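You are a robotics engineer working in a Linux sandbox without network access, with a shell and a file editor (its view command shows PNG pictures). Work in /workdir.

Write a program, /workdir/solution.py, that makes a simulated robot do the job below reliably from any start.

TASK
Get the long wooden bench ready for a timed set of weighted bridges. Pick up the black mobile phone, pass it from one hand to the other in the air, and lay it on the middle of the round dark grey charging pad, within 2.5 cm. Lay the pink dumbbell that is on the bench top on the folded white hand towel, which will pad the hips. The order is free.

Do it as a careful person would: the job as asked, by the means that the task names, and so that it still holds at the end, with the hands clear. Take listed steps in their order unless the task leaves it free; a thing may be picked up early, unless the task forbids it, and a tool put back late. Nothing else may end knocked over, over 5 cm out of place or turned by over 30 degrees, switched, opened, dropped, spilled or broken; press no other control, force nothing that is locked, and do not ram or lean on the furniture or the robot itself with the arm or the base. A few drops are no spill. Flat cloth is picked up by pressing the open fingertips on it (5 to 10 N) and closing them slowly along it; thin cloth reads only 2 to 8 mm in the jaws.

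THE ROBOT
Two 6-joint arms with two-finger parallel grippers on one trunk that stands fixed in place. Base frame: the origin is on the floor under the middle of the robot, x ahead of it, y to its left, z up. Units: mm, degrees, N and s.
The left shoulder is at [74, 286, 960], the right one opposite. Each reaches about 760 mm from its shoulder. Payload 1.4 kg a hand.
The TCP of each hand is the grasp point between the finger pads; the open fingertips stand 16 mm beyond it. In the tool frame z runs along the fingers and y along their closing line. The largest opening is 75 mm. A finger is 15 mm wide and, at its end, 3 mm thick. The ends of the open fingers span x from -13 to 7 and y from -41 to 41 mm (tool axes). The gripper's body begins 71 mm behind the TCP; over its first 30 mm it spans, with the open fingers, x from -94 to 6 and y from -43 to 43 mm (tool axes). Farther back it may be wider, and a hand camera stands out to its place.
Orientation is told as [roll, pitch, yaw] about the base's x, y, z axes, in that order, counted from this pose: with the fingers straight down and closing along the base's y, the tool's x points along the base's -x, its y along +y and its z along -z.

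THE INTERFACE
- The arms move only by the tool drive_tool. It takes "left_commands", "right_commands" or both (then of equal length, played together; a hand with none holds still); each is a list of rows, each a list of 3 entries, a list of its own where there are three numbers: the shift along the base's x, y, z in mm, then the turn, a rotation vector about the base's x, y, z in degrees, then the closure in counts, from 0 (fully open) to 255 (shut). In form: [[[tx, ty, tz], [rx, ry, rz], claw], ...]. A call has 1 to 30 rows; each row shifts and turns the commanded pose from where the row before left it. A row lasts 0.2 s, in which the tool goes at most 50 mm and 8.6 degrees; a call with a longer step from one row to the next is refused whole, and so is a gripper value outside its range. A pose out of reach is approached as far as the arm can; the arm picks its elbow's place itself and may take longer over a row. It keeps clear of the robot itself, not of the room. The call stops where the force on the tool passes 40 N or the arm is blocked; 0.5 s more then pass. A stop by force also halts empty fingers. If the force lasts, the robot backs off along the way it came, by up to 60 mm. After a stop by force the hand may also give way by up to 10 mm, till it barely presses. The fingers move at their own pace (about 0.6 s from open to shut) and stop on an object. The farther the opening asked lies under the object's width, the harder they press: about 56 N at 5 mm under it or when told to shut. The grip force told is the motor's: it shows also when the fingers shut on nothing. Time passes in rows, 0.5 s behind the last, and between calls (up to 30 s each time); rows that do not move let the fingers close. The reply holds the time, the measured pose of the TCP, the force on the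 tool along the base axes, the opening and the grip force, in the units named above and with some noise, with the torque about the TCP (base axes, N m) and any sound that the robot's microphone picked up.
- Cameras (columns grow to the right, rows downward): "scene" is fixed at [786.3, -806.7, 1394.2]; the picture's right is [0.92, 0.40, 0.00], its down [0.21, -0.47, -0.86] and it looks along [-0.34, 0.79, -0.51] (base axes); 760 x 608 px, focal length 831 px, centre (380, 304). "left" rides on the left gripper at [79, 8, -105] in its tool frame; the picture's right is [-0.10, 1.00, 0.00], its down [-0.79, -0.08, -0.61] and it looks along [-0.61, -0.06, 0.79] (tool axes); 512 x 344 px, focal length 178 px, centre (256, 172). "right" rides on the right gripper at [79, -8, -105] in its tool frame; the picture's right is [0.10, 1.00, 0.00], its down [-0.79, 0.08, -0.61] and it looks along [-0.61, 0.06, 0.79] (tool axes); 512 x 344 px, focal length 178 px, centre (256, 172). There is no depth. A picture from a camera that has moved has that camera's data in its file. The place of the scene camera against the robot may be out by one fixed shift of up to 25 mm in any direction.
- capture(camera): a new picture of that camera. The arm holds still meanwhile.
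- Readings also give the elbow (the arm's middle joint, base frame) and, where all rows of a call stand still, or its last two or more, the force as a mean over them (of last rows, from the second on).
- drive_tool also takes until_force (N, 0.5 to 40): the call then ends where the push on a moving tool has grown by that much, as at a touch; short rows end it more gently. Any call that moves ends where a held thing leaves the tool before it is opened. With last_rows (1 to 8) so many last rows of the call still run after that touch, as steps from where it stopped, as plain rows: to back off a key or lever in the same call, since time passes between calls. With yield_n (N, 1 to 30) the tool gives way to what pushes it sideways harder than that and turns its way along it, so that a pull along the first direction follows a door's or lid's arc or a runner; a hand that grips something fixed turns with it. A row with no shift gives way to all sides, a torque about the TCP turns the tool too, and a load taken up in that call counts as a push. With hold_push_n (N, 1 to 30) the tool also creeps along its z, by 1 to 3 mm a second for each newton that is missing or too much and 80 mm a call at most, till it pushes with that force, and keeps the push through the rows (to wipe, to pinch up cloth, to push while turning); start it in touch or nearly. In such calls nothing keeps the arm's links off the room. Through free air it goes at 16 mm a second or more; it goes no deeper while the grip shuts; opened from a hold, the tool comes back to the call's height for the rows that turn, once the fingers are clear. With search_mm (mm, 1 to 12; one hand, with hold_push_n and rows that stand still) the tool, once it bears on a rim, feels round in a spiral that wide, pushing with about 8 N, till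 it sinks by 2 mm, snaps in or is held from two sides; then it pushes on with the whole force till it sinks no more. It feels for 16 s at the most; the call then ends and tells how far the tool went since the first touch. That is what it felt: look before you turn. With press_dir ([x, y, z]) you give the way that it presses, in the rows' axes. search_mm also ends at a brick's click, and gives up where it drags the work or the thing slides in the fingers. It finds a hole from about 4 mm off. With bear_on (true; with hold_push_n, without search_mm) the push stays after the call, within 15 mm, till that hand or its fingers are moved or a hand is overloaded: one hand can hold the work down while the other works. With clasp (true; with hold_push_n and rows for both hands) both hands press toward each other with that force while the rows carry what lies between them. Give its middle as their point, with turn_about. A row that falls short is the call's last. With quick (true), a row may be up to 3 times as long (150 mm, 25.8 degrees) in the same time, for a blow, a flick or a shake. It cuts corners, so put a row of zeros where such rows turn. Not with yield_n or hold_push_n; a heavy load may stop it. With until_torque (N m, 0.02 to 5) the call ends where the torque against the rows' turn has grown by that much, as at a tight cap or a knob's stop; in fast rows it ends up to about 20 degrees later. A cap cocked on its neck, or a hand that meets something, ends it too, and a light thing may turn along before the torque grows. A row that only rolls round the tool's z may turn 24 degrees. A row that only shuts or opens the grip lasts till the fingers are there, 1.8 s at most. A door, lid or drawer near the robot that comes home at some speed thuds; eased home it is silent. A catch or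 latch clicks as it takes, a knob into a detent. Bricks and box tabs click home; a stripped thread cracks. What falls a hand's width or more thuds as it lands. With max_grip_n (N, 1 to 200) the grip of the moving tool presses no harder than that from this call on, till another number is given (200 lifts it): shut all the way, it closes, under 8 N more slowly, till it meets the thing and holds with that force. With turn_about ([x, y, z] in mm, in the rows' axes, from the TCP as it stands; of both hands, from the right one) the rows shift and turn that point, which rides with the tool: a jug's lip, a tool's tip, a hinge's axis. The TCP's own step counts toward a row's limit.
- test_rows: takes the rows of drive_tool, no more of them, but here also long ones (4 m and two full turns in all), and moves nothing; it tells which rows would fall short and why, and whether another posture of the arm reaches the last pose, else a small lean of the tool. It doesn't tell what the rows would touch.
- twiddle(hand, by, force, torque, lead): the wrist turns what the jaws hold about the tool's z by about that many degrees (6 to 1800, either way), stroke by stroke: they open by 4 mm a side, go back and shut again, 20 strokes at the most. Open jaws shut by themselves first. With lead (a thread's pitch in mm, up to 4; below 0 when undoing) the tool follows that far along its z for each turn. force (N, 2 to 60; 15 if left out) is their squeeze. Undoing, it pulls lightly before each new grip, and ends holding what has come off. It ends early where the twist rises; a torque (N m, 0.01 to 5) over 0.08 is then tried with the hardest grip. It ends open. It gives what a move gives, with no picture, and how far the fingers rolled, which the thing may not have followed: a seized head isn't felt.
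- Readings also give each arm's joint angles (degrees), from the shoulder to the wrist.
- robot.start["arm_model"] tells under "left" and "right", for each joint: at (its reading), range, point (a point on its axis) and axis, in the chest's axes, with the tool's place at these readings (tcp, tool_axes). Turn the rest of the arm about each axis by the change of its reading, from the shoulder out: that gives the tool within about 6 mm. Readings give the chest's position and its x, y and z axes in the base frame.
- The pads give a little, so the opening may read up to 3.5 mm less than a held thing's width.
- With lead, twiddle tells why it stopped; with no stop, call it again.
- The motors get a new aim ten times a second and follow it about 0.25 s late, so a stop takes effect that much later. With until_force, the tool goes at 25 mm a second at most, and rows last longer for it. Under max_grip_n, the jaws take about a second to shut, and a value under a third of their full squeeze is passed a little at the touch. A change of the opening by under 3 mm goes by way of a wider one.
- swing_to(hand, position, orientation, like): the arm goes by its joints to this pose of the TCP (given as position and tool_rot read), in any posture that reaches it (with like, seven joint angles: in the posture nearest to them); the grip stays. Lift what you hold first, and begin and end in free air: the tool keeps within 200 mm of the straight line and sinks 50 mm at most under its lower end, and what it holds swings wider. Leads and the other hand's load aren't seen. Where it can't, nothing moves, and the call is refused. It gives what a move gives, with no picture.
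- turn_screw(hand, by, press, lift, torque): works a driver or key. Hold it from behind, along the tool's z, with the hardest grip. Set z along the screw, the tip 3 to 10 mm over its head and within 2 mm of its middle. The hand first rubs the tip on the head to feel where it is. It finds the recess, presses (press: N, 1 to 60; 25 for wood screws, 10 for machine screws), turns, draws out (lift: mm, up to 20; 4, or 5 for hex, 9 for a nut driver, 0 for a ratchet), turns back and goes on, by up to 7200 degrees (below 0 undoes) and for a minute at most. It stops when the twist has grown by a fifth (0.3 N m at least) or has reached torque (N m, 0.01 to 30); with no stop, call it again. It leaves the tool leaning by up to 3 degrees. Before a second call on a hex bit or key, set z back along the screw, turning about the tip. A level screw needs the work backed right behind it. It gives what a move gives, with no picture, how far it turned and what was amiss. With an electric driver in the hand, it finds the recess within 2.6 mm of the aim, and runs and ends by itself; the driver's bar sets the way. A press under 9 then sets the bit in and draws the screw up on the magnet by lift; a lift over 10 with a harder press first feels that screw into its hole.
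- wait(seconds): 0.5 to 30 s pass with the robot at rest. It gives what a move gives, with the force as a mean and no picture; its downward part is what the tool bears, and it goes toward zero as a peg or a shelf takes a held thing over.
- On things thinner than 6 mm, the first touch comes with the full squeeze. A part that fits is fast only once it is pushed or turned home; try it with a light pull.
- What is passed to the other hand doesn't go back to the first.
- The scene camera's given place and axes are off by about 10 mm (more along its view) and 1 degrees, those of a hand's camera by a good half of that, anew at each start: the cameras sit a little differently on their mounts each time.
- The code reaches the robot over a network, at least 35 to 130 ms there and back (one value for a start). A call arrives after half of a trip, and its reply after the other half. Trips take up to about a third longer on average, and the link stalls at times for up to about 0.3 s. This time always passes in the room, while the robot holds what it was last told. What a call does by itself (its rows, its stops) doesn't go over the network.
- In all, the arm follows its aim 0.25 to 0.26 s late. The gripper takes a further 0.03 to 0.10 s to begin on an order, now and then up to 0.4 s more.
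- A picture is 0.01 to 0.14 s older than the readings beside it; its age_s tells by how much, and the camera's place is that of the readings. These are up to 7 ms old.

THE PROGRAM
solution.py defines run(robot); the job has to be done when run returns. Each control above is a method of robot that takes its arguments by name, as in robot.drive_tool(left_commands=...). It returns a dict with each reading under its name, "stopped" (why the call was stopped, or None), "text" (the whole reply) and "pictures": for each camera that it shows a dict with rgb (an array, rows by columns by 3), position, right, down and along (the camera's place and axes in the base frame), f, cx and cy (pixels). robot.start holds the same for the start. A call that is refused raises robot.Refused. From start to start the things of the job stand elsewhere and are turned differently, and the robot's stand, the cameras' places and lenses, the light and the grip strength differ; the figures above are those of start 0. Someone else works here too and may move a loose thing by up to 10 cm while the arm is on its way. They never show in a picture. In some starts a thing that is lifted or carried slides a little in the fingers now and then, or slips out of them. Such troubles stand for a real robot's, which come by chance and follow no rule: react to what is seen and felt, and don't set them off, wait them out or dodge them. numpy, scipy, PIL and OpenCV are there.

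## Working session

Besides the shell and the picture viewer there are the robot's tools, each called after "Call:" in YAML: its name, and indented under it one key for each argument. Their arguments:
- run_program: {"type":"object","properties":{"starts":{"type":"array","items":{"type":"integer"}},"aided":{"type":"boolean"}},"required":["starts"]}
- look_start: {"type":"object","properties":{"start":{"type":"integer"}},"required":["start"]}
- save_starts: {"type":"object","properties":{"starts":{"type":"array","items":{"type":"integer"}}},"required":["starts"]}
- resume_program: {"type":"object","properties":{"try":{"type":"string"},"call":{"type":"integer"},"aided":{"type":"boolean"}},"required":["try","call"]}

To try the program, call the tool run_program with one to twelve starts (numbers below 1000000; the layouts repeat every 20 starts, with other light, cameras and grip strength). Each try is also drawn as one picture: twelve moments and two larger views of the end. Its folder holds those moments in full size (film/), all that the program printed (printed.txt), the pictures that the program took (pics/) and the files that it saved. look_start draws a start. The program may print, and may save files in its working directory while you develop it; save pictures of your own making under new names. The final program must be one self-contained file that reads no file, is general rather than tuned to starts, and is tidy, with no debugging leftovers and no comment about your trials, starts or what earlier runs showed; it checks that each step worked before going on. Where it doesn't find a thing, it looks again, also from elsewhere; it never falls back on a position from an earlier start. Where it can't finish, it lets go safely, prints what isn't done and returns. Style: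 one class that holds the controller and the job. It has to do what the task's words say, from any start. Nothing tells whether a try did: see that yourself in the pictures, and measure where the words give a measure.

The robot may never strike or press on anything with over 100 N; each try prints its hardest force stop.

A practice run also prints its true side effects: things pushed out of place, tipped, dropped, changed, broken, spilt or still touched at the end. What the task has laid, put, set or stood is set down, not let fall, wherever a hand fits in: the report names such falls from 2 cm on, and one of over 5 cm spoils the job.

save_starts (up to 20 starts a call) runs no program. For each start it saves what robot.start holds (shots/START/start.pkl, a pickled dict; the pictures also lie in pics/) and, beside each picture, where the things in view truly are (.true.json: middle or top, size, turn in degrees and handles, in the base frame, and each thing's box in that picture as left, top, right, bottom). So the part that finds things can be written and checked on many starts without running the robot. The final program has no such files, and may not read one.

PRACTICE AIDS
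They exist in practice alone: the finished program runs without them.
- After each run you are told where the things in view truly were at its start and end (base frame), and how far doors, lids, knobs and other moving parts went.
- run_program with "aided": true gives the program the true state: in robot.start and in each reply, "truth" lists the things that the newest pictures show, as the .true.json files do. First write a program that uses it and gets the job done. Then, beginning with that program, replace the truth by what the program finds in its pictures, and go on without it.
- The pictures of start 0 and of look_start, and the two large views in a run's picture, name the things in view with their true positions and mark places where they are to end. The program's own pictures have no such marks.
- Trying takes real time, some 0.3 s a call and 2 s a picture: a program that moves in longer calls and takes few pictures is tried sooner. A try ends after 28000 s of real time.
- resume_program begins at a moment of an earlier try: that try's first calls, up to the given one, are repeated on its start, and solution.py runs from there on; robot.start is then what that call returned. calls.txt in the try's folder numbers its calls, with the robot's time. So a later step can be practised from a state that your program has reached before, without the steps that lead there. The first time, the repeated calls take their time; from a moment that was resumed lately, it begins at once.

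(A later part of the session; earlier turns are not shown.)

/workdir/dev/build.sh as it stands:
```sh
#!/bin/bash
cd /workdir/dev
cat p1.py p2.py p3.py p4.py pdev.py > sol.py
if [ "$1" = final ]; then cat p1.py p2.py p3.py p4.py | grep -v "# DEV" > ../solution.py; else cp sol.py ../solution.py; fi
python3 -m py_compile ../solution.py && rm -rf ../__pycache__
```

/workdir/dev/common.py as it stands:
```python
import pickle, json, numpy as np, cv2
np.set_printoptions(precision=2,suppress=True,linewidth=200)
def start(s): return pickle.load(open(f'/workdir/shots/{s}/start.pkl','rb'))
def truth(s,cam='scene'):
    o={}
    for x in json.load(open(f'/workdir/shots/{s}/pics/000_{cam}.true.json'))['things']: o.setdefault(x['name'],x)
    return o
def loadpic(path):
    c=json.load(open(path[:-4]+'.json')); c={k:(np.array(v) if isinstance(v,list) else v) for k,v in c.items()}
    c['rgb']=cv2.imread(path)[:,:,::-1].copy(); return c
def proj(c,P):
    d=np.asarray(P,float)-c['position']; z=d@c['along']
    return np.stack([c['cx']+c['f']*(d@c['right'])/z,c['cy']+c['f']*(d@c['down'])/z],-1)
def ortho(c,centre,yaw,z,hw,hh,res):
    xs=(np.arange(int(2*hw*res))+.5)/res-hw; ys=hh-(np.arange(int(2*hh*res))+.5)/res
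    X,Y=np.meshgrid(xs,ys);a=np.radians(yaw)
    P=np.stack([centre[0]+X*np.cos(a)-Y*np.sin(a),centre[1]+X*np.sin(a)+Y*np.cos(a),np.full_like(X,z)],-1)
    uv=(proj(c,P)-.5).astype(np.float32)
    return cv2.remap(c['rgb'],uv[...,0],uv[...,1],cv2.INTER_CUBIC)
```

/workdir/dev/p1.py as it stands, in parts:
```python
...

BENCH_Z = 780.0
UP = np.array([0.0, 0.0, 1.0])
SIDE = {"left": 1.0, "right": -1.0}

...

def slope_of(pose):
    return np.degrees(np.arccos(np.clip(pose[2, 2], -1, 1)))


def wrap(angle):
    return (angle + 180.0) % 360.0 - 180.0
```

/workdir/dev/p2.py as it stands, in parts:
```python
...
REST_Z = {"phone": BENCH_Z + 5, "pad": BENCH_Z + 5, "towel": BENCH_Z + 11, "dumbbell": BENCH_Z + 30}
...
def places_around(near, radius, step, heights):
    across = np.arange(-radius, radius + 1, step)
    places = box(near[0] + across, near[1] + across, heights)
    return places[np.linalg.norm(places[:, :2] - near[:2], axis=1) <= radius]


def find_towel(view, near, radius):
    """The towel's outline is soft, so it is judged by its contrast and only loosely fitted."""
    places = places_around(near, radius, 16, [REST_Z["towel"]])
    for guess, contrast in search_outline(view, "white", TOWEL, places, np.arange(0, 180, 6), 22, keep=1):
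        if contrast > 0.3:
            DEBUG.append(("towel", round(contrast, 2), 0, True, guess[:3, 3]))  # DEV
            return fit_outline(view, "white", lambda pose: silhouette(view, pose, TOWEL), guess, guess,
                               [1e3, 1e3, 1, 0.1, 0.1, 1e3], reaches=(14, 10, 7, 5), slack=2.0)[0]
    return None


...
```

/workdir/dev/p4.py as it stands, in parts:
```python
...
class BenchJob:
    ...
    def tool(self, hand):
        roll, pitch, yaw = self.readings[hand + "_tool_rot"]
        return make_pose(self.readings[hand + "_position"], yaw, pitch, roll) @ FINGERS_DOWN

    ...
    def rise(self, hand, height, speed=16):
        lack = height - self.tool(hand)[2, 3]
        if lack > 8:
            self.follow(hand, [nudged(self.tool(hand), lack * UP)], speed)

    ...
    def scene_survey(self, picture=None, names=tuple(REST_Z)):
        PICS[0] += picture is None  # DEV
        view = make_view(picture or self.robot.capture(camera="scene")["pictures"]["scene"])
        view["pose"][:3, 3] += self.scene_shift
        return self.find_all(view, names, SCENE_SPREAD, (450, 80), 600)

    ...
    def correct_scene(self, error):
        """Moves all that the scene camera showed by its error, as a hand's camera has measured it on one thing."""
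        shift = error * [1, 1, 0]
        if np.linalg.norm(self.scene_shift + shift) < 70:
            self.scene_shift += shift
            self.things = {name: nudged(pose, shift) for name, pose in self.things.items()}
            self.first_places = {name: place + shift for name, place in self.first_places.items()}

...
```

```bash
cd /workdir/dev; sed -n 1,420p p4.py
```

```text
# ---------------------------------------------------------------- the job

OPEN, SHUT = 0, 255
OTHER = {"left": "right", "right": "left"}
HALF_TURN = make_pose(yaw=180)
GRIP_WIDTHS = {"phone": (61, 70), "dumbbell": (24, 42)}
WEIGHTS = {"phone": 3.0, "dumbbell": 10.5}  # N, with some allowance for the joints' friction
JOINT_STIFFNESS = 80e3  # N mm / rad
CARRY_Z = {"phone": BENCH_Z + 80, "dumbbell": BENCH_Z + 105}
# Where the hand stops to look on its way to a grasp, from the grasp and in the thing's axes.
STAND_OFFS = {"phone": [(-40, 0, 78), (-12, 0, 40), (0, 0, 17), (0, 0, 0)],
              "dumbbell": [(-60, 0, 125), (-25, 0, 75), (0, 0, 52)]}
# How far a fit may stray from a level thing at its known height (x, y, z in mm; turns in degrees).
SCENE_SPREAD = np.array([1e3, 1e3, 12, 1, 1, 1e3])
HAND_SPREAD = np.array([1e3, 1e3, 15, 5, 5, 1e3])
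HELD_SPREAD = np.array([1e3, 1e3, 15, 10, 10, 1e3])
STEEPEST_LEAN = 49.0  # beyond this the camera comes too near the bench
PAD_TOLERANCE = 15.0
TOWEL_TOLERANCE = 50.0


def phone_grasp(along, lean, depth=0.0):
    """Across the phone's width, `along` its length from its middle, with the fingertips `depth` under its back."""
    grasp = tool_pose((along, 0, 0), 0, lean)
    grasp[2, 3] = -carry(grasp, HAND_POINTS[:4])[:, 2].min() - 5 - depth
    return grasp


def giving_grasps():
    """Grasps that leave one end of the phone to the other hand, each with a cost."""
    return [(cost, phone_grasp(along, lean)) for cost, along, lean in
            [(0.0, -50, 32), (0.3, -50, 38), (0.8, -52, 44), (1.0, -50, 27), (2.0, 48, -25)]]


def laying_grasps(depth):
    """Grasps by the phone's near end that lean far enough to reach a distant pad, each with a cost."""
    return [((lean - 39) * 0.15, phone_grasp(-54, lean, depth)) for lean in (39, 42, 45, 48)]


def shifting_grasps():
    return [(abs(lean - 15) * 0.02, phone_grasp(along, lean))
            for along, lean in [(0, -15), (0, 0), (-10, 15), (-30, 25), (-50, 35), (-52, 45)]]


def dumbbell_grasps():
    """Grasps round the handle's middle: leaning along it, and rolled about it as far as the fingertips allow."""
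    grasps = []
    for lean, roll in itertools.product((-5, 8, 20, 30, 40), (0, -10, 10, -20, 20)):
        grasp = make_pose(roll=roll) @ tool_pose((0, 0, 0), 0, lean)
        grasp[:3, 3] = -grasp[:3, 2] * max(0.0, -24 - carry(grasp, HAND_POINTS[:4])[:, 2].min())
        grasps.append((0.06 * abs(lean - 20) + 0.1 * abs(roll) + (lean < 0), grasp))
    return grasps


def distance(a, b):
    return float(np.linalg.norm((a[:3, 3] - b[:3, 3])[:2]))


def facing(pose, like):
    """Of the pose and its half turn, the one that points the way of `like`."""
    return pose if pose[:3, 0] @ like[:3, 0] >= 0 else pose @ HALF_TURN


class BenchJob:
    """Controller and job. A step that fails raises RuntimeError; the job then makes things safe and looks again."""

    def __init__(self, robot):
        self.robot = robot
        self.readings = robot.start
        self.aims = {hand: self.tool(hand) for hand in SIDE}
        self.claws = {hand: OPEN for hand in SIDE}
        self.finger_pictures = {hand: [] for hand in SIDE}
        self.mounts = {hand: nominal_mount(hand) for hand in SIDE}
        self.scene_shift = np.zeros(3)
        self.things = {}
        self.first_places = {}
        self.held = {}
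        self.receiver = None
        for hand in SIDE:
            self.calibrate(hand, robot.start["pictures"][hand])
            log("given", hand, (np.linalg.inv(self.tool(hand)) @ make_view(robot.start["pictures"][hand])["pose"]).round(4).tolist())  # DEV

    # ------------------------------------------------------------ moving

    def tool(self, hand):
        roll, pitch, yaw = self.readings[hand + "_tool_rot"]
        return make_pose(self.readings[hand + "_position"], yaw, pitch, roll) @ FINGERS_DOWN

    def play(self, hand, steps, **options):
        for first in range(0, len(steps), 30):
            rows = [[step[:3].tolist(), step[3:].tolist(), self.claws[hand]] for step in steps[first:first + 30]]
            self.readings = self.robot.drive_tool(**{hand + "_commands": rows}, **options)
            log_move(self.readings, hand, np.sum(steps[first:first + 30], axis=0))  # DEV
            if self.readings["stopped"]:
                self.aims[hand] = self.tool(hand)
                raise RuntimeError(f"the {hand} hand was stopped: {self.readings['stopped']}")
        for step in steps:
            self.aims[hand] = nudged(self.aims[hand], step)

    def follow(self, hand, poses, speed):
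        """Through the poses at up to `speed` mm a row, starting and ending gently."""
        poses = [self.tool(hand)] + poses
        legs = [step_between(a, b) for a, b in zip(poses, poses[1:])]
        lengths = [max(np.linalg.norm(leg[:3]) / speed, np.linalg.norm(leg[3:]) / min(speed / 4, 7), 1e-6)
                   for leg in legs]
        ends = np.cumsum(lengths)
        count = int(np.ceil(ends[-1]))
        shares = np.ones(count) if count < 3 else np.r_[0.4, np.ones(count - 1), 0.6, 0.25]
        stops = [poses[0]]
        for at in np.cumsum(shares) * ends[-1] / shares.sum():
            leg = min(np.searchsorted(ends, at), len(legs) - 1)
            stops.append(nudged(poses[leg], legs[leg] * (1 - (ends[leg] - at) / lengths[leg])))
        self.play(hand, [step_between(a, b) for a, b in zip(stops, stops[1:])])

    def settle(self, hand, goal, within=(2.0, 2.0, 2.0), tries=4, speed=16):
        """Straight to the goal, making up for what the soft joints leave; `within` is in mm along, across and up."""
        axes = make_pose(yaw=yaw_of(goal))[:3, :3]
        for _ in range(tries):
            error = step_between(self.tool(hand), goal)
            if np.all(np.abs(error[:3] @ axes) < within) and np.linalg.norm(error[3:]) < 1.0:
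                return
            self.follow(hand, [goal], speed)

    def rise(self, hand, height, speed=16):
        lack = height - self.tool(hand)[2, 3]
        if lack > 8:
            self.follow(hand, [nudged(self.tool(hand), lack * UP)], speed)

    def travel(self, hand, goal):
        """Up to the goal's height if it is lower, then round to the goal."""
        self.rise(hand, min(goal[2, 3], BENCH_Z + 110))
        self.follow(hand, arc(hand, self.tool(hand), goal), 22 if hand in self.held else 40)

    def park(self, hand, heading=48.0, radius=270.0):
        goal = make_pose(arm_base(hand), heading * SIDE[hand]) @ tool_pose((radius, 0, 25), 0, 10)
        if np.linalg.norm(step_between(self.tool(hand), goal)[:3]) > 25:
            self.travel(hand, goal)

    def set_claw(self, hand, claw):
        self.claws[hand] = claw
        self.play(hand, [np.zeros(6)] * 2)

    def grips(self, hand, name):
        low, high = GRIP_WIDTHS[name]
        return low < self.readings[hand + "_width"] < high and self.readings[hand + "_grasp_force"] > 8

    def let_go(self, hand):
        self.set_claw(hand, OPEN)
        self.held.pop(hand, None)
        if self.readings[hand + "_width"] < 72:
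            raise RuntimeError(f"the {hand} hand does not open")

    def take_load(self, hand, weight):
        """Tenses the soft arm by as much as the weight will bend it, so that the load then rises straight up."""
        sag = np.zeros(6)
        for joint in (arm_base(hand), self.readings[hand + "_elbow"]):
            lever = self.tool(hand)[:3, 3] - joint
            turn = np.cross(lever, -weight * UP) / JOINT_STIFFNESS
            sag += np.r_[np.cross(turn, lever), np.degrees(turn)]
        self.play(hand, [-sag / 4] * 4)

    def touch_down(self, hand, lowest, step):
        """Lowers the hand until it no longer follows or is down at `lowest`, then lets the support take the load."""
        heights = [self.tool(hand)[2, 3]]
        while heights[-1] > lowest and not (len(heights) > 3 and heights[-3] - heights[-1] < 0.6 * step):
            self.play(hand, [np.r_[-step * UP, 0, 0, 0]])
            heights.append(self.tool(hand)[2, 3])
        tension = step_between(self.aims[hand], self.tool(hand))
        tension[2] = min(tension[2], 0)
        self.play(hand, [np.clip(tension, -60, 60) / 5] * 5)

    # ------------------------------------------------------------ looking

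    def calibrate(self, hand, picture):
        pictures = self.finger_pictures[hand]
        if len(pictures) < 3 and self.readings[hand + "_width"] > 74:
            pictures.append(picture)
            mount, fit = calibrate_mount(hand, pictures)
            log("mount", hand, round(fit, 2), step_between(nominal_mount(hand), mount))  # DEV
            if fit > 0.55:
                self.mounts[hand] = mount

    def hand_view(self, hand):
        """A new picture of the hand's camera, with the hand's own parts blanked out."""
        picture = self.robot.capture(camera=hand)["pictures"][hand]
        PICS[0] += 1  # DEV
        self.calibrate(hand, picture)
        tool = self.tool(hand)
        view = make_view(picture, tool @ self.mounts[hand])
        for line in finger_outlines(hand, self.readings[hand + "_width"]):
            blank_out(view, project(view, carry(tool, line)), margin=1)
        blank_body(view, tool, box((-94, 7), (-62, 62), (-58, -80)))
        return view

    def see(self, hand, name, expected, spread=HAND_SPREAD, radius=170):
        """The thing's pose as the hand's camera shows it, pointing the way that is expected."""
        view = self.hand_view(hand)
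        if name == "phone":
            pose = find_phone(view, expected, spread)
        else:
            pose = find_solid(view, name, expected, radius, spread)
        log_seen(self, hand, name, pose)  # DEV
        if pose is None:
            raise RuntimeError(f"the {hand} hand does not see the {name}")
        return facing(pose, expected)

    def rest_height(self, name, position):
        """The height of the thing's middle when it lies at this place."""
        for support, thickness in (("towel", 20.0), ("pad", 10.0)):
            if name in CARRY_Z and support in self.things:
                local = carry(np.linalg.inv(self.things[support]), position)
                if np.all(np.abs(local[:2]) < HALF_SIZES[support][:2]):
                    return REST_Z[name] + thickness
        return REST_Z[name]

    def note(self, name, pose):
        self.things[name] = make_pose([*pose[:2, 3], self.rest_height(name, pose[:3, 3])], yaw_of(pose))
        self.first_places.setdefault(name, self.things[name][:3, 3])

    def find_all(self, view, names, spread, around, radius):
        """Notes those of the named things that the view shows, and returns their names."""
        found = {}
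        for name in sorted(names, key=("phone", "dumbbell", "pad", "towel").index):
            expected = make_pose([*around, REST_Z[name] + 5 * (name in CARRY_Z)])
            if name == "phone":
                pose = find_phone(view, expected, spread)
            elif name == "towel":
                pose = find_towel(view, expected[:3, 3], radius)
            else:
                pose = find_solid(view, name, expected, radius, spread)
            if pose is not None:
                found[name] = pose
                for part in {"phone": PHONE, "dumbbell": DUMBBELL}.get(name, []):
                    blank_body(view, pose, part)
        eye = view["pose"][:3, 3]
        for name, pose in reversed(found.items()):
            sight, height = pose[:3, 3] - eye, REST_Z[name] + 5
            for _ in range(2):
                pose[:3, 3] = eye + sight * (height - eye[2]) / sight[2]
                height = self.rest_height(name, pose[:3, 3])
            self.note(name, pose)
        log(f"found #{PICS[0]}", *[f"{name} {np.r_[self.things[name][:3, 3], yaw_of(self.things[name])].round()}" for name in found])  # DEV
        return set(found)

    def scene_survey(self, picture=None, names=tuple(REST_Z)):
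        PICS[0] += picture is None  # DEV
        view = make_view(picture or self.robot.capture(camera="scene")["pictures"]["scene"])
        view["pose"][:3, 3] += self.scene_shift
        return self.find_all(view, names, SCENE_SPREAD, (450, 80), 600)

    def survey(self, needed):
        """Finds the needed things anew, in one picture if it can: from the scene camera, then from the hands."""
        missing = set(needed)
        for heading, radius in ((48, 270), (75, 260), (15, 250)):
            for hand in SIDE:
                self.park(hand, heading, radius)
            found = self.scene_survey()
            if needed <= found:
                return
            missing -= found
        for hand, heading in itertools.product(SIDE, (-35, 0, -65, 25)):
            self.park(OTHER[hand])
            self.park(hand, heading, 330)
            found = self.find_all(self.hand_view(hand), needed, HAND_SPREAD, self.tool(hand)[:2, 3], 450)
            if needed <= found:
                return
            missing -= found
        if missing:
            raise RuntimeError("the " + " and the ".join(sorted(missing)) + " can't be found")

    # ------------------------------------------------------------ planning

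    def obstacles(self, *without):
        return [(pose, HALF_SIZES[name]) for name, pose in self.things.items() if name not in without]

    def approach_cost(self, hand, name, thing, grasp, boxes):
        return pose_cost(hand, [thing @ nudged(grasp, np.array(off, float))
                                for off in [(0, 0, 0)] + STAND_OFFS[name][:-1]], boxes)

    def pick_options(self, hand, name, grasps, thing=None):
        """(cost, hand, the thing's pose facing as the hand does, grasp) for each feasible way to pick it up."""
        thing = self.things[name] if thing is None else thing
        boxes = self.obstacles(name, *(("pad",) if thing[2, 3] > REST_Z[name] + 5 else ()))
        options = [(cost + self.approach_cost(hand, name, pose, grasp, boxes), hand, pose, grasp)
                   for pose in (thing, thing @ HALF_TURN) for cost, grasp in grasps]
        return sorted((option for option in options if np.isfinite(option[0])), key=lambda option: option[0])

    def free_spots(self, name):
        """Places on the bench between the things, where this one can lie clear of the others."""
        corners = np.array([place[:2] for place in self.first_places.values()], np.float32)
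        hull = cv2.convexHull(corners)
        places = places_around(np.r_[corners.mean(0), 0], 420, 35, [REST_Z[name]])
        room = HALF_SIZES[name][0] + 12
        return [place for place in places if cv2.pointPolygonTest(hull, tuple(place[:2]), True) > -10
                and clearance(place[None], self.obstacles(name)) > room]

    def plan_dumbbell_drop(self, hand, grasp):
        """(cost, pose) for the dumbbell: as near the towel's middle as the hand gets, else on the way there."""
        towel = self.things["towel"]
        body = np.vstack(DUMBBELL[1:])
        boxes = self.obstacles("dumbbell", "towel")
        load = carry(np.linalg.inv(grasp), box((-89, 89), (-35, 35), (-30, 30)))

        def options(places, extra):
            for place, yaw in itertools.product(places, range(-180, 180, 15)):
                goal = make_pose(place, yaw)
                overhang = (np.abs(carry(np.linalg.inv(towel) @ goal, body)[:, :2]) - TOWEL[0][-1, :2]).max()
                if extra or overhang < -15:
                    cost = pose_cost(hand, [goal @ grasp, nudged(goal, 55 * UP) @ grasp], boxes, load)
                    twist = abs(wrap(yaw - bearing(hand, place)))
                    yield cost + extra + 0.05 * distance(goal, towel) + 0.02 * max(overhang + 70, 0) + 0.003 * twist, goal

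        height = [REST_Z["dumbbell"] + 20]
        return (cheapest(options(places_around(towel[:3, 3], 30, 30, height), 0))
                or cheapest(options(places_around(towel[:3, 3], 160, 40, height), 0))
                or cheapest(options(self.free_spots("dumbbell"), 20)))

    def plan_dumbbell(self):
        """(cost, hand, pose, grasp) of the best way to pick the dumbbell up for the towel, or None."""
        options = []
        for hand in SIDE:
            for cost, _, pose, grasp in self.pick_options(hand, "dumbbell", dumbbell_grasps())[:5]:
                drop = self.plan_dumbbell_drop(hand, grasp)
                if drop and distance(drop[1], self.things["towel"]) < distance(pose, self.things["towel"]) - 20:
                    options.append((cost + drop[0], hand, pose, grasp))
        return cheapest(options)

    def plan_laying(self, hand, grasp):
        """(cost, pose) for the phone on the pad; a little short of the pad's middle if the arm is too short."""
        pad = self.things["pad"][:3, 3]
        boxes = self.obstacles("phone", "pad")
        load = carry(np.linalg.inv(grasp), PHONE[0])
        options = []
        droop = max(np.degrees(np.arccos(-grasp[2, 2])) - STEEPEST_LEAN, 0)
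        for turn, short in itertools.product(range(-60, 61, 5), (3, 8, 13)):
            goal = make_pose(pad + 10 * UP, bearing(hand, pad) + turn) @ make_pose((-short, 0, 0), pitch=droop)
            goal[2, 3] += 54 * np.sin(np.radians(droop))
            cost = pose_cost(hand, [goal @ grasp, nudged(goal, 30 * UP) @ grasp], boxes, load)
            options.append((cost + 0.01 * abs(turn) + 0.4 * (short - 3), goal))
        return cheapest(options)

    def laying_options(self, hand, depth):
        """The laying grasps with which this hand gets the phone onto the pad, each with its whole cost."""
        plans = [(cost, grasp, self.plan_laying(hand, grasp)) for cost, grasp in laying_grasps(depth)]
        return [(cost + plan[0], grasp) for cost, grasp, plan in plans if plan]

    def plan_meeting(self, giver, giving, taking):
        """(cost, pose, turn): the phone's pose for the pass as the giver holds it, and its turn for the taker."""
        turn = HALF_TURN if giving[0, 3] < 0 else np.eye(4)
        boxes = self.obstacles("phone")
        middle = (self.first_places["phone"] + self.things["pad"][:3, 3]) / 2
        options = []
        for place in self.free_spots("phone") + [self.things["phone"][:3, 3]]:
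            for yaw in range(-180, 180, 12):
                pose = make_pose([*place[:2], CARRY_Z["phone"]], yaw)
                cost = pose_cost(giver, [pose @ giving], boxes)
                if np.isfinite(cost):
                    cost += self.approach_cost(OTHER[giver], "phone", pose @ turn, taking, boxes)
                    toward_taker = -(pose @ turn)[1, 0] * SIDE[OTHER[giver]]
                    options.append((cost + 0.004 * np.linalg.norm((place - middle)[:2])
                                    + 10 * max(0.9 - toward_taker, 0), pose, turn))
        return cheapest(options)

    def plan_shift(self, hand, grasps):
        """(cost, hand, pose, grasp, goal) to lay the phone where `hand` can pick it up by one of these grasps."""
        goals = []
        for place in self.free_spots("phone"):
            for turn in (-40, -20, 0, 20, 40):
                goal = make_pose(place, bearing(hand, place) + turn)
                goals += [(option[0], goal) for option in self.pick_options(hand, "phone", grasps, goal)[:1]]
        goals = sorted(goals, key=lambda goal: goal[0])[:40]
        boxes = self.obstacles("phone")
        for mover in (hand, OTHER[hand]):
            plan = cheapest((cost + then + pose_cost(mover, [way @ grasp, nudged(way, 70 * UP) @ grasp], boxes)
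                             + 0.004 * distance(way, pose), mover, pose, grasp, way)
                            for cost, _, pose, grasp in self.pick_options(mover, "phone", shifting_grasps())[:4]
                            for then, goal in goals for way in (goal, goal @ HALF_TURN))
            if plan:
                return plan
        return None

    # ------------------------------------------------------------ picking up and setting down

    def home_in(self, hand, name, thing, grasp, spread=HAND_SPREAD):
        """Steers the open hand from stand-off to stand-off by its camera; returns the thing's pose as last seen."""
        within = np.array([3.0, 1.2, 2.0] if name == "phone" else [4.0, 4.0, 4.0])
        for stand_off in STAND_OFFS[name][1:]:
            aim = nudged(grasp, np.array(stand_off, float))
            for _ in range(3):
                self.settle(hand, thing @ aim, 0.7 * within)
                seen = self.see(hand, name, thing, spread)
                if name == "dumbbell":
                    seen = make_pose(seen[:3, 3], yaw_of(seen))
                jump, thing = np.linalg.norm(seen[:3, 3] - thing[:3, 3]), seen
                if jump > 12:
                    raise RuntimeError(f"the {name} has moved")
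                error = np.abs(step_between(np.linalg.inv(thing) @ self.tool(hand), aim))
                if np.all(error[:3] < within * (1 + stand_off[2] / 40)) and error[3:].max() < 2:
                    break
            else:
                if np.any(error[:3] > 3 * within):
                    raise RuntimeError(f"the {hand} hand does not get into line with the {name}")
        return thing

    def close_on(self, hand, name, thing):
        self.set_claw(hand, SHUT)
        if not self.grips(hand, name):
            self.set_claw(hand, OPEN)
            raise RuntimeError(f"the {hand} hand missed the {name}")
        self.held[hand] = name, np.linalg.inv(self.tool(hand)) @ thing
        self.aims[hand] = self.tool(hand)

    def check_hold(self, hand):
        """Makes sure that the hand still has its load; returns the hand's pose in the load's frame."""
        name, in_hand = self.held[hand]
        if not self.grips(hand, name):
            raise RuntimeError(f"the {name} has slipped out of the {hand} hand")
        if name == "phone":
            seen = self.see(hand, name, self.tool(hand) @ in_hand, HELD_SPREAD)
```

```bash
cd /workdir/dev; sed -n 421,900p p4.py
```

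```text
            self.held[hand] = name, np.linalg.inv(self.tool(hand)) @ seen
        return np.linalg.inv(self.held[hand][1])

    def pick_up(self, name, planner):
        """Plans, looks at the thing from above, plans anew with that, and lifts it. Returns the plan."""
        plan = planner()
        for look in range(4):
            if plan is None:
                raise RuntimeError(f"no hand can get at the {name}")
            log("plan", name, round(plan[0], 1), plan[1], describe(plan[3]))  # DEV
            _, hand, pose, grasp = plan[:4]
            self.park(OTHER[hand])
            self.travel(hand, pose @ nudged(grasp, np.array(STAND_OFFS[name][0], float)))
            seen = self.see(hand, name, pose)
            if look == 0:
                self.correct_scene(seen[:3, 3] - pose[:3, 3])
            self.note(name, seen)
            if look and distance(seen, pose) < 10:
                break
            plan = planner()
        else:
            raise RuntimeError(f"the {name} does not lie still")
        if name == "dumbbell":
            seen = make_pose(seen[:3, 3], yaw_of(seen))
        seen = self.home_in(hand, name, seen, grasp)
        if name == "dumbbell":
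            self.settle(hand, seen @ grasp, (3, 3, 2.5), tries=3, speed=12)
        self.close_on(hand, name, seen)
        self.note(name, seen)
        self.take_load(hand, WEIGHTS[name])
        self.rise(hand, CARRY_Z[name] + grasp[2, 3], speed=10)
        self.check_hold(hand)
        return plan

    def correct_scene(self, error):
        """Moves all that the scene camera showed by its error, as a hand's camera has measured it on one thing."""
        shift = error * [1, 1, 0]
        if np.linalg.norm(self.scene_shift + shift) < 70:
            self.scene_shift += shift
            self.things = {name: nudged(pose, shift) for name, pose in self.things.items()}
            self.first_places = {name: place + shift for name, place in self.first_places.items()}

    def set_down(self, hand, goal):
        """Carries the load over the goal, lowers it until it rests, lets go and lifts the hand clear."""
        name = self.held[hand][0]
        self.travel(hand, make_pose([*goal[:2, 3], CARRY_Z[name]], yaw_of(goal)) @ np.linalg.inv(self.held[hand][1]))
        grasp = self.check_hold(hand)
        self.settle(hand, nudged(goal, 22 * UP) @ grasp, (5, 5, 5), tries=2, speed=10)
        self.touch_down(hand, (goal @ grasp)[2, 3] - 35, 5.0)
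        self.let_go(hand)
        self.rise(hand, BENCH_Z + 130, speed=12)

    # ------------------------------------------------------------ the dumbbell

    def dumbbell_step(self):
        """True if the dumbbell lies on the towel; otherwise moves it there, or nearer."""
        self.survey({"dumbbell", "towel"})
        ends = carry(np.linalg.inv(self.things["towel"]) @ self.things["dumbbell"], np.vstack(DUMBBELL[1:]))
        on_towel = np.all(np.abs(ends[:, :2]) < TOWEL[0][-1, :2])
        if on_towel and (distance(self.things["dumbbell"], self.things["towel"]) < TOWEL_TOLERANCE
                         or self.plan_dumbbell() is None):
            return True
        _, hand, _, grasp = self.pick_up("dumbbell", self.plan_dumbbell)
        self.set_down(hand, self.plan_dumbbell_drop(hand, grasp)[1])
        return False

    # ------------------------------------------------------------ the phone

    def plan_phone(self):
        """(cost, hand, pose, grasp, next): next is "lay", "pass", or a pose on the bench to shift the phone to."""
        layings = {hand: self.laying_options(hand, 0) for hand in SIDE}
        if self.receiver and layings[self.receiver]:
            for option in self.pick_options(self.receiver, "phone", layings[self.receiver]):
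                return *option, "lay"
            shift = self.plan_shift(self.receiver, layings[self.receiver])
            if shift and shift[1] == self.receiver:
                return shift
        givers = [OTHER[hand] for hand in SIDE if layings[hand]]
        passes = []
        for giver in givers:
            laying_cost, taking = cheapest(layings[OTHER[giver]])
            for cost, _, pose, grasp in self.pick_options(giver, "phone", giving_grasps()):
                meeting = self.plan_meeting(giver, grasp, taking)
                if meeting:
                    passes.append((cost + laying_cost + meeting[0], giver, pose, grasp, "pass"))
                    break
        return cheapest(passes) or cheapest(filter(None, (self.plan_shift(giver, giving_grasps()) for giver in givers)))

    def pass_phone(self, giver):
        taker = OTHER[giver]
        giving = np.linalg.inv(self.held[giver][1])
        choice = cheapest(self.laying_options(taker, 3))
        meeting = choice and self.plan_meeting(giver, giving, choice[1])
        if not meeting:
            raise RuntimeError("the hands can't meet")
        (_, pose, turn), taking = meeting, choice[1]
        log("meeting", round(meeting[0], 1), pose[:3, 3], yaw_of(pose), describe(taking))  # DEV
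        self.travel(giver, pose @ giving)
        giving = self.check_hold(giver)
        expected = self.tool(giver) @ self.held[giver][1] @ turn
        gap = carry(turn @ giving, HAND_POINTS)[:, 0].min() - carry(taking, HAND_POINTS)[:, 0].max()
        log("gap", gap)  # DEV
        if gap < 4:
            raise RuntimeError("the phone has slid, and the other hand has no room")
        self.travel(taker, expected @ nudged(taking, np.array(STAND_OFFS["phone"][0], float)))
        seen = self.home_in(taker, "phone", self.see(taker, "phone", expected, HELD_SPREAD), taking, HELD_SPREAD)
        self.close_on(taker, "phone", seen)
        self.let_go(giver)
        away = -self.tool(giver)[:3, 2] + UP
        self.follow(giver, [nudged(self.tool(giver), 30 * away)], 10)
        self.check_hold(taker)
        self.receiver = taker
        self.park(giver)

    def see_pad(self, hand, expected):
        """The poses of the pad and of the hand in the held phone's frame, both from one picture."""
        if not self.grips(hand, "phone"):
            raise RuntimeError(f"the phone has slipped out of the {hand} hand")
        view = self.hand_view(hand)
        phone = self.tool(hand) @ self.held[hand][1]
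        seen = find_phone(view, phone, HELD_SPREAD)
        log_seen(self, hand, "phone", seen)  # DEV
        if seen is not None:
            phone = facing(seen, phone)
            self.held[hand] = "phone", np.linalg.inv(self.tool(hand)) @ phone
        blank_body(view, phone, PHONE[0])
        pad = find_solid(view, "pad", expected, 170, HAND_SPREAD)
        log_seen(self, hand, "pad", pad)  # DEV
        return pad, np.linalg.inv(self.held[hand][1])

    def lay_phone(self, hand):
        pad, grasp = self.things["pad"], np.linalg.inv(self.held[hand][1])
        stand_offs = [(-30, 0, 85), (-12, 0, 58), (0, 0, 36)]
        stage = 0
        for _ in range(10):
            plan = self.plan_laying(hand, grasp)
            if plan is None:
                raise RuntimeError(f"the {hand} hand can't get the phone onto the pad")
            offset = np.linalg.inv(self.things["pad"]) @ plan[1]
            goal = facing(pad, self.things["pad"]) @ offset
            if stage == len(stand_offs):
                break
            hover = goal @ nudged(grasp, np.array(stand_offs[stage], float))
            if stage == 0:
                self.travel(hand, hover)
            self.settle(hand, hover, (5, 5, 5), tries=2, speed=12)
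            seen, grasp = self.see_pad(hand, pad)
            if seen is None:
                self.travel(hand, goal @ nudged(grasp, np.array([-110.0, 0, 85])))
                if not self.scene_survey(names={"pad"}):
                    raise RuntimeError("the pad is not to be seen")
                pad, stage = self.things["pad"], 0
                continue
            stage = stage + 1 if distance(seen, pad) < 12 else 0
            pad = seen
            self.note("pad", pad)
        else:
            raise RuntimeError("the pad does not lie still")
        self.settle(hand, nudged(goal, 9 * UP) @ grasp, (3, 3, 3), tries=3, speed=10)
        self.touch_down(hand, (goal @ grasp)[2, 3] - 8, 3.0)
        self.let_go(hand)
        self.rise(hand, BENCH_Z + 100, speed=10)

    def phone_step(self):
        """True if the phone has been passed and lies on the pad; otherwise does the next thing toward that."""
        self.survey({"phone", "pad"})
        if self.receiver and distance(self.things["phone"], self.things["pad"]) < PAD_TOLERANCE:
            return True
        _, hand, _, _, then = self.pick_up("phone", self.plan_phone)
        if not isinstance(then, str):
            self.set_down(hand, then)
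            return False
        if then == "pass":
            self.pass_phone(hand)
        self.lay_phone(self.receiver)
        return False

    # ------------------------------------------------------------ the whole

    def make_safe(self):
        """Gets the empty hands clear, and sets down on a free spot whatever is still held."""
        for hand in sorted(SIDE, key=lambda hand: hand in self.held and self.grips(hand, self.held[hand][0])):
            if hand in self.held and self.grips(hand, self.held[hand][0]):
                name, in_hand = self.held[hand]
                now, grasp = self.tool(hand) @ in_hand, np.linalg.inv(in_hand)
                goals = [make_pose(place, yaw_of(now) + turn) for turn in range(-90, 91, 30)
                         for place in self.free_spots(name) + [self.things[name][:3, 3]]]
                plan = cheapest((pose_cost(hand, [goal @ grasp], self.obstacles(name)) + 0.01 * distance(goal, now),
                                 goal) for goal in goals)
                self.set_down(hand, plan[1] if plan else facing(self.things[name], now))
            else:
                self.let_go(hand)
                self.rise(hand, max(self.tool(hand)[2, 3] + 40, BENCH_Z + 110), speed=10)
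            self.park(hand)

    def repeat(self, step, tries):
        for _ in range(tries):
            try:
                if step():
                    return True
            except (RuntimeError, self.robot.Refused) as trouble:
                print(f"Trouble: {trouble}.")
                for _ in range(4):
                    try:
                        self.make_safe()
                        break
                    except (RuntimeError, self.robot.Refused) as trouble:
                        print(f"Trouble while clearing up: {trouble}.")
        return False

    def run(self):
        self.scene_survey(self.robot.start["pictures"]["scene"])
        done = {"the dumbbell is not on the towel": self.repeat(self.dumbbell_step, 8),
                "the phone is not passed and laid on the pad": self.repeat(self.phone_step, 9)}
        for hand in SIDE:
            self.park(hand)
        print("Done." if all(done.values()) else "Not done: " + "; ".join(k for k, ok in done.items() if not ok) + ".")


def run(robot):
    start_log()  # DEV
    BenchJob(robot).run()
```

```bash
cd /workdir/dev; cat replay.py; cat res.py; cat test_scene.py; ls ../runs | tail -15
```

```text
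import sys,glob,re
from common import *
from sol import *
def cam_pose(p): return make_view(p)['pose']
class Run:
    def __init__(s,folder):
        s.f=folder if folder.startswith('/') else glob.glob(f'/workdir/runs/{folder}*')[0]
        s.mount={};s.given={};s.logged={}
        for l in open(s.f+'/log.txt'):
            m=re.match(r'given (\w+) (.*)',l)
            if m: s.logged[m[1]]=np.array(eval(m[2]))
            m=re.match(r'mount (\w+) [\d.]+ \[(.*)\]',l)
            if m: s.mount[m[1]]=nudged(nominal_mount(m[1]),np.array(m[2].split(),float))
    def pic(s,n): 
        f=sorted(glob.glob(f'{s.f}/pics/*.png'),key=lambda f:int(f.split('/')[-1].split('_')[0]))[n+2]; return loadpic(f),f.split('_')[-1][:-4]
    def view(s,n,width=75,given=None):
        p,hand=s.pic(n)
        if hand=='scene': return make_view(p),p,None
        if hand not in s.given:
            s.given[hand]=s.logged[hand]
        tool=cam_pose(p)@np.linalg.inv(s.given[hand])
        view=make_view(p,tool@s.mount[hand])
        for line in finger_outlines(hand,width): blank_out(view,project(view,carry(tool,line)),margin=1)
        blank_body(view,tool,box((-94,7),(-62,62),(-58,-80)))
        return view,p,tool
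def overlay(view,p,items,sc=3,crop=None,label=''):
    im=cv2.resize(p['rgb'][:,:,::-1],None,fx=sc,fy=sc,interpolation=cv2.INTER_CUBIC)
    allp=[]
    for pose,parts,col in items:
        if pose is None: continue
        pts=silhouette(view,pose,parts,3.0)[0] if isinstance(parts,list) else parts
        px=project(view,carry(pose,pts))*sc; allp.append(px)
        for u,v in px: cv2.circle(im,(int(u),int(v)),1,col,-1)
    if crop:
        c=np.vstack(allp).mean(0) if allp else np.array(im.shape[1::-1])/2
        x0=int(np.clip(c[0]-crop[0]/2,0,im.shape[1]-crop[0]));y0=int(np.clip(c[1]-crop[1]/2,0,im.shape[0]-crop[1]));im=im[y0:y0+crop[1],x0:x0+crop[0]].copy()
    cv2.putText(im,label,(4,16),0,.55,(0,255,0),1)
    return im
def sheet(ims,cols,out='/workdir/out/t.jpg'):
    while len(ims)%cols: ims.append(np.zeros_like(ims[0]))
    cv2.imwrite(out,np.vstack([np.hstack(ims[k:k+cols]) for k in range(0,len(ims),cols)]),[1,92])
import sys,glob,re,os
for f in sorted(glob.glob(f'/workdir/runs/{sys.argv[1]}*'),key=lambda f:int(f.split('start')[-1])):
    L=open(f+'/log.txt').read().split('\n')
    print(os.path.basename(f),'|'.join(l[3:] for l in L if l.startswith('##')), '| reach:',sum('out of reach' in l for l in L),'| last',[l for l in L if l.startswith('found')][-1][:120])
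import sys,time
from replay import *
import sol
K={'towel':'hand towel','pad':'charging pad','phone':'mobile phone','dumbbell':'dumbbell'}
ims=[];E=[]
for s in map(int,sys.argv[1:] or range(40)):
    t=truth(s);st=start(s);j=BenchJob.__new__(BenchJob);j.things={};j.first_places={};j.scene_shift=np.zeros(3)
    sol.LOG[0]=open('/dev/null','w')
    t0=time.time();j.scene_survey(st['pictures']['scene'])
    e={n:(j.things[n][:2,3]-np.array(t[k].get('centre') or t[k]['top'])[:2]) if n in j.things else np.full(2,np.nan) for n,k in K.items()}
    E.append([e[n]-e['pad'] for n in ('towel','phone','dumbbell')])
    print(s,'pad',e['pad'].round(),'towel-pad',E[-1][0].round(),'phone-pad',E[-1][1].round(),'db-pad',E[-1][2].round(),'yaw',round(wrap(2*(yaw_of(j.things['towel'])-t['charging pad']['yaw']))/2,1),f'{time.time()-t0:.1f}s')
    v=make_view(st['pictures']['scene'])
    ims.append(overlay(v,st['pictures']['scene'],[(j.things['towel'],TOWEL,(0,255,0))],1,(380,260),str(s)))
print(np.nanmean(E,0),np.nanstd(E,0))
sheet(ims[:20],5)
002_start0
004_start0
005_start0
006_start0
007_start0
008_start1
008_start2
008_start3
008_start4
009_start10
009_start5
009_start6
009_start7
009_start8
009_start9
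```

```bash
cd /workdir/dev; python3 - <<'EOF'
import re
p=open('p1.py').read()
p=p.replace('''def slope_of(pose):
    return np.degrees(np.arccos(np.clip(pose[2, 2], -1, 1)))


''','')
open('p1.py','w').write(p)
p=open('p2.py').read()
p=p.replace('''    places = places_around(near, radius, 16, [REST_Z["towel"]])
    for guess''','''    places = places_around(near, radius, 16, [REST_Z["towel"]])
    places = places[places[:, 0] > BENCH_FRONT + 50]
    for guess''')
open('p2.py','w').write(p)
p=open('p1.py').read()
p=p.replace('''BENCH_Z = 780.0
''','''BENCH_Z = 780.0
BENCH_FRONT = 170.0  # nearer than this stands the robot itself
''')
open('p1.py','w').write(p)
p=open('p4.py').read()
p=p.replace('''                pose = find_towel(view, expected[:3, 3], radius)
''','''                pose = find_towel(view, self.things[name][:3, 3], 160) if name in self.things else None
                if pose is None:
                    pose = find_towel(view, expected[:3, 3], radius)
''')
p=p.replace('''                self.rise(hand, max(self.tool(hand)[2, 3] + 40, BENCH_Z + 110), speed=10)
''','''                self.rise(hand, BENCH_Z + 130, speed=10)
''')
p=p.replace('''                self.correct_scene(seen[:3, 3] - pose[:3, 3])
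''','''                self.correct_scene(name, seen)
''')
p=p.replace('''    def correct_scene(self, error):
        """Moves all that the scene camera showed by its error, as a hand's camera has measured it on one thing."""
        shift = error * [1, 1, 0]
''','''    def correct_scene(self, name, seen):
        """Moves all that the scene camera shows by its error, as a hand's camera has measured it on one thing."""
        self.scene_survey(names={name})
        shift = (seen[:3, 3] - self.things[name][:3, 3]) * [1, 1, 0]
''')
open('p4.py','w').write(p)
EOF
grep -n "slope_of" *.py; ./build.sh; python3 test_scene.py 2>&1 | tail -42 | awk '{print}' | cut -c1-120 | tail -8; python3 - <<'EOF'
import sys; sys.path.insert(0,'/workdir/dev')
from common import *
import numpy as np
xs=[]
for s in range(20):
    t=truth(s); xs.append(t['hand towel'].get('centre') or t['hand towel']['top'])
print(np.array(xs).min(0),np.array(xs).max(0))
EOF
```

```text
sol.py:57:def slope_of(pose):
vis.py:57:def slope_of(pose):
37 pad [-9. -3.] towel-pad [ 0. -1.] phone-pad [ 1. -0.] db-pad [ 1. -1.] yaw 0.5 2.6s
38 pad [-39.  -4.] towel-pad [-1.  5.] phone-pad [-6. -2.] db-pad [-7. -1.] yaw -0.5 4.4s
39 pad [ -5. -22.] towel-pad [-2. 10.] phone-pad [-7.  1.] db-pad [-6.  3.] yaw 1.7 2.8s
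[[-1.6  3.6]
 [-1.5 -2.3]
 [-2.6 -0.6]] [[3.2 4.8]
 [3.4 4.7]
 [3.9 3.6]]
[240. 170. 791.] [560. 587. 791.]
```

```bash
cd /workdir/dev; sed -i 's/places\[:, 0\] > BENCH_FRONT + 50\]/places[:, 0] > BENCH_FRONT]/' p2.py; ./build.sh; grep -n BENCH_FRONT ../solution.py
```

```text
14:BENCH_FRONT = 170.0  # nearer than this stands the robot itself
289:    places = places[places[:, 0] > BENCH_FRONT]
```

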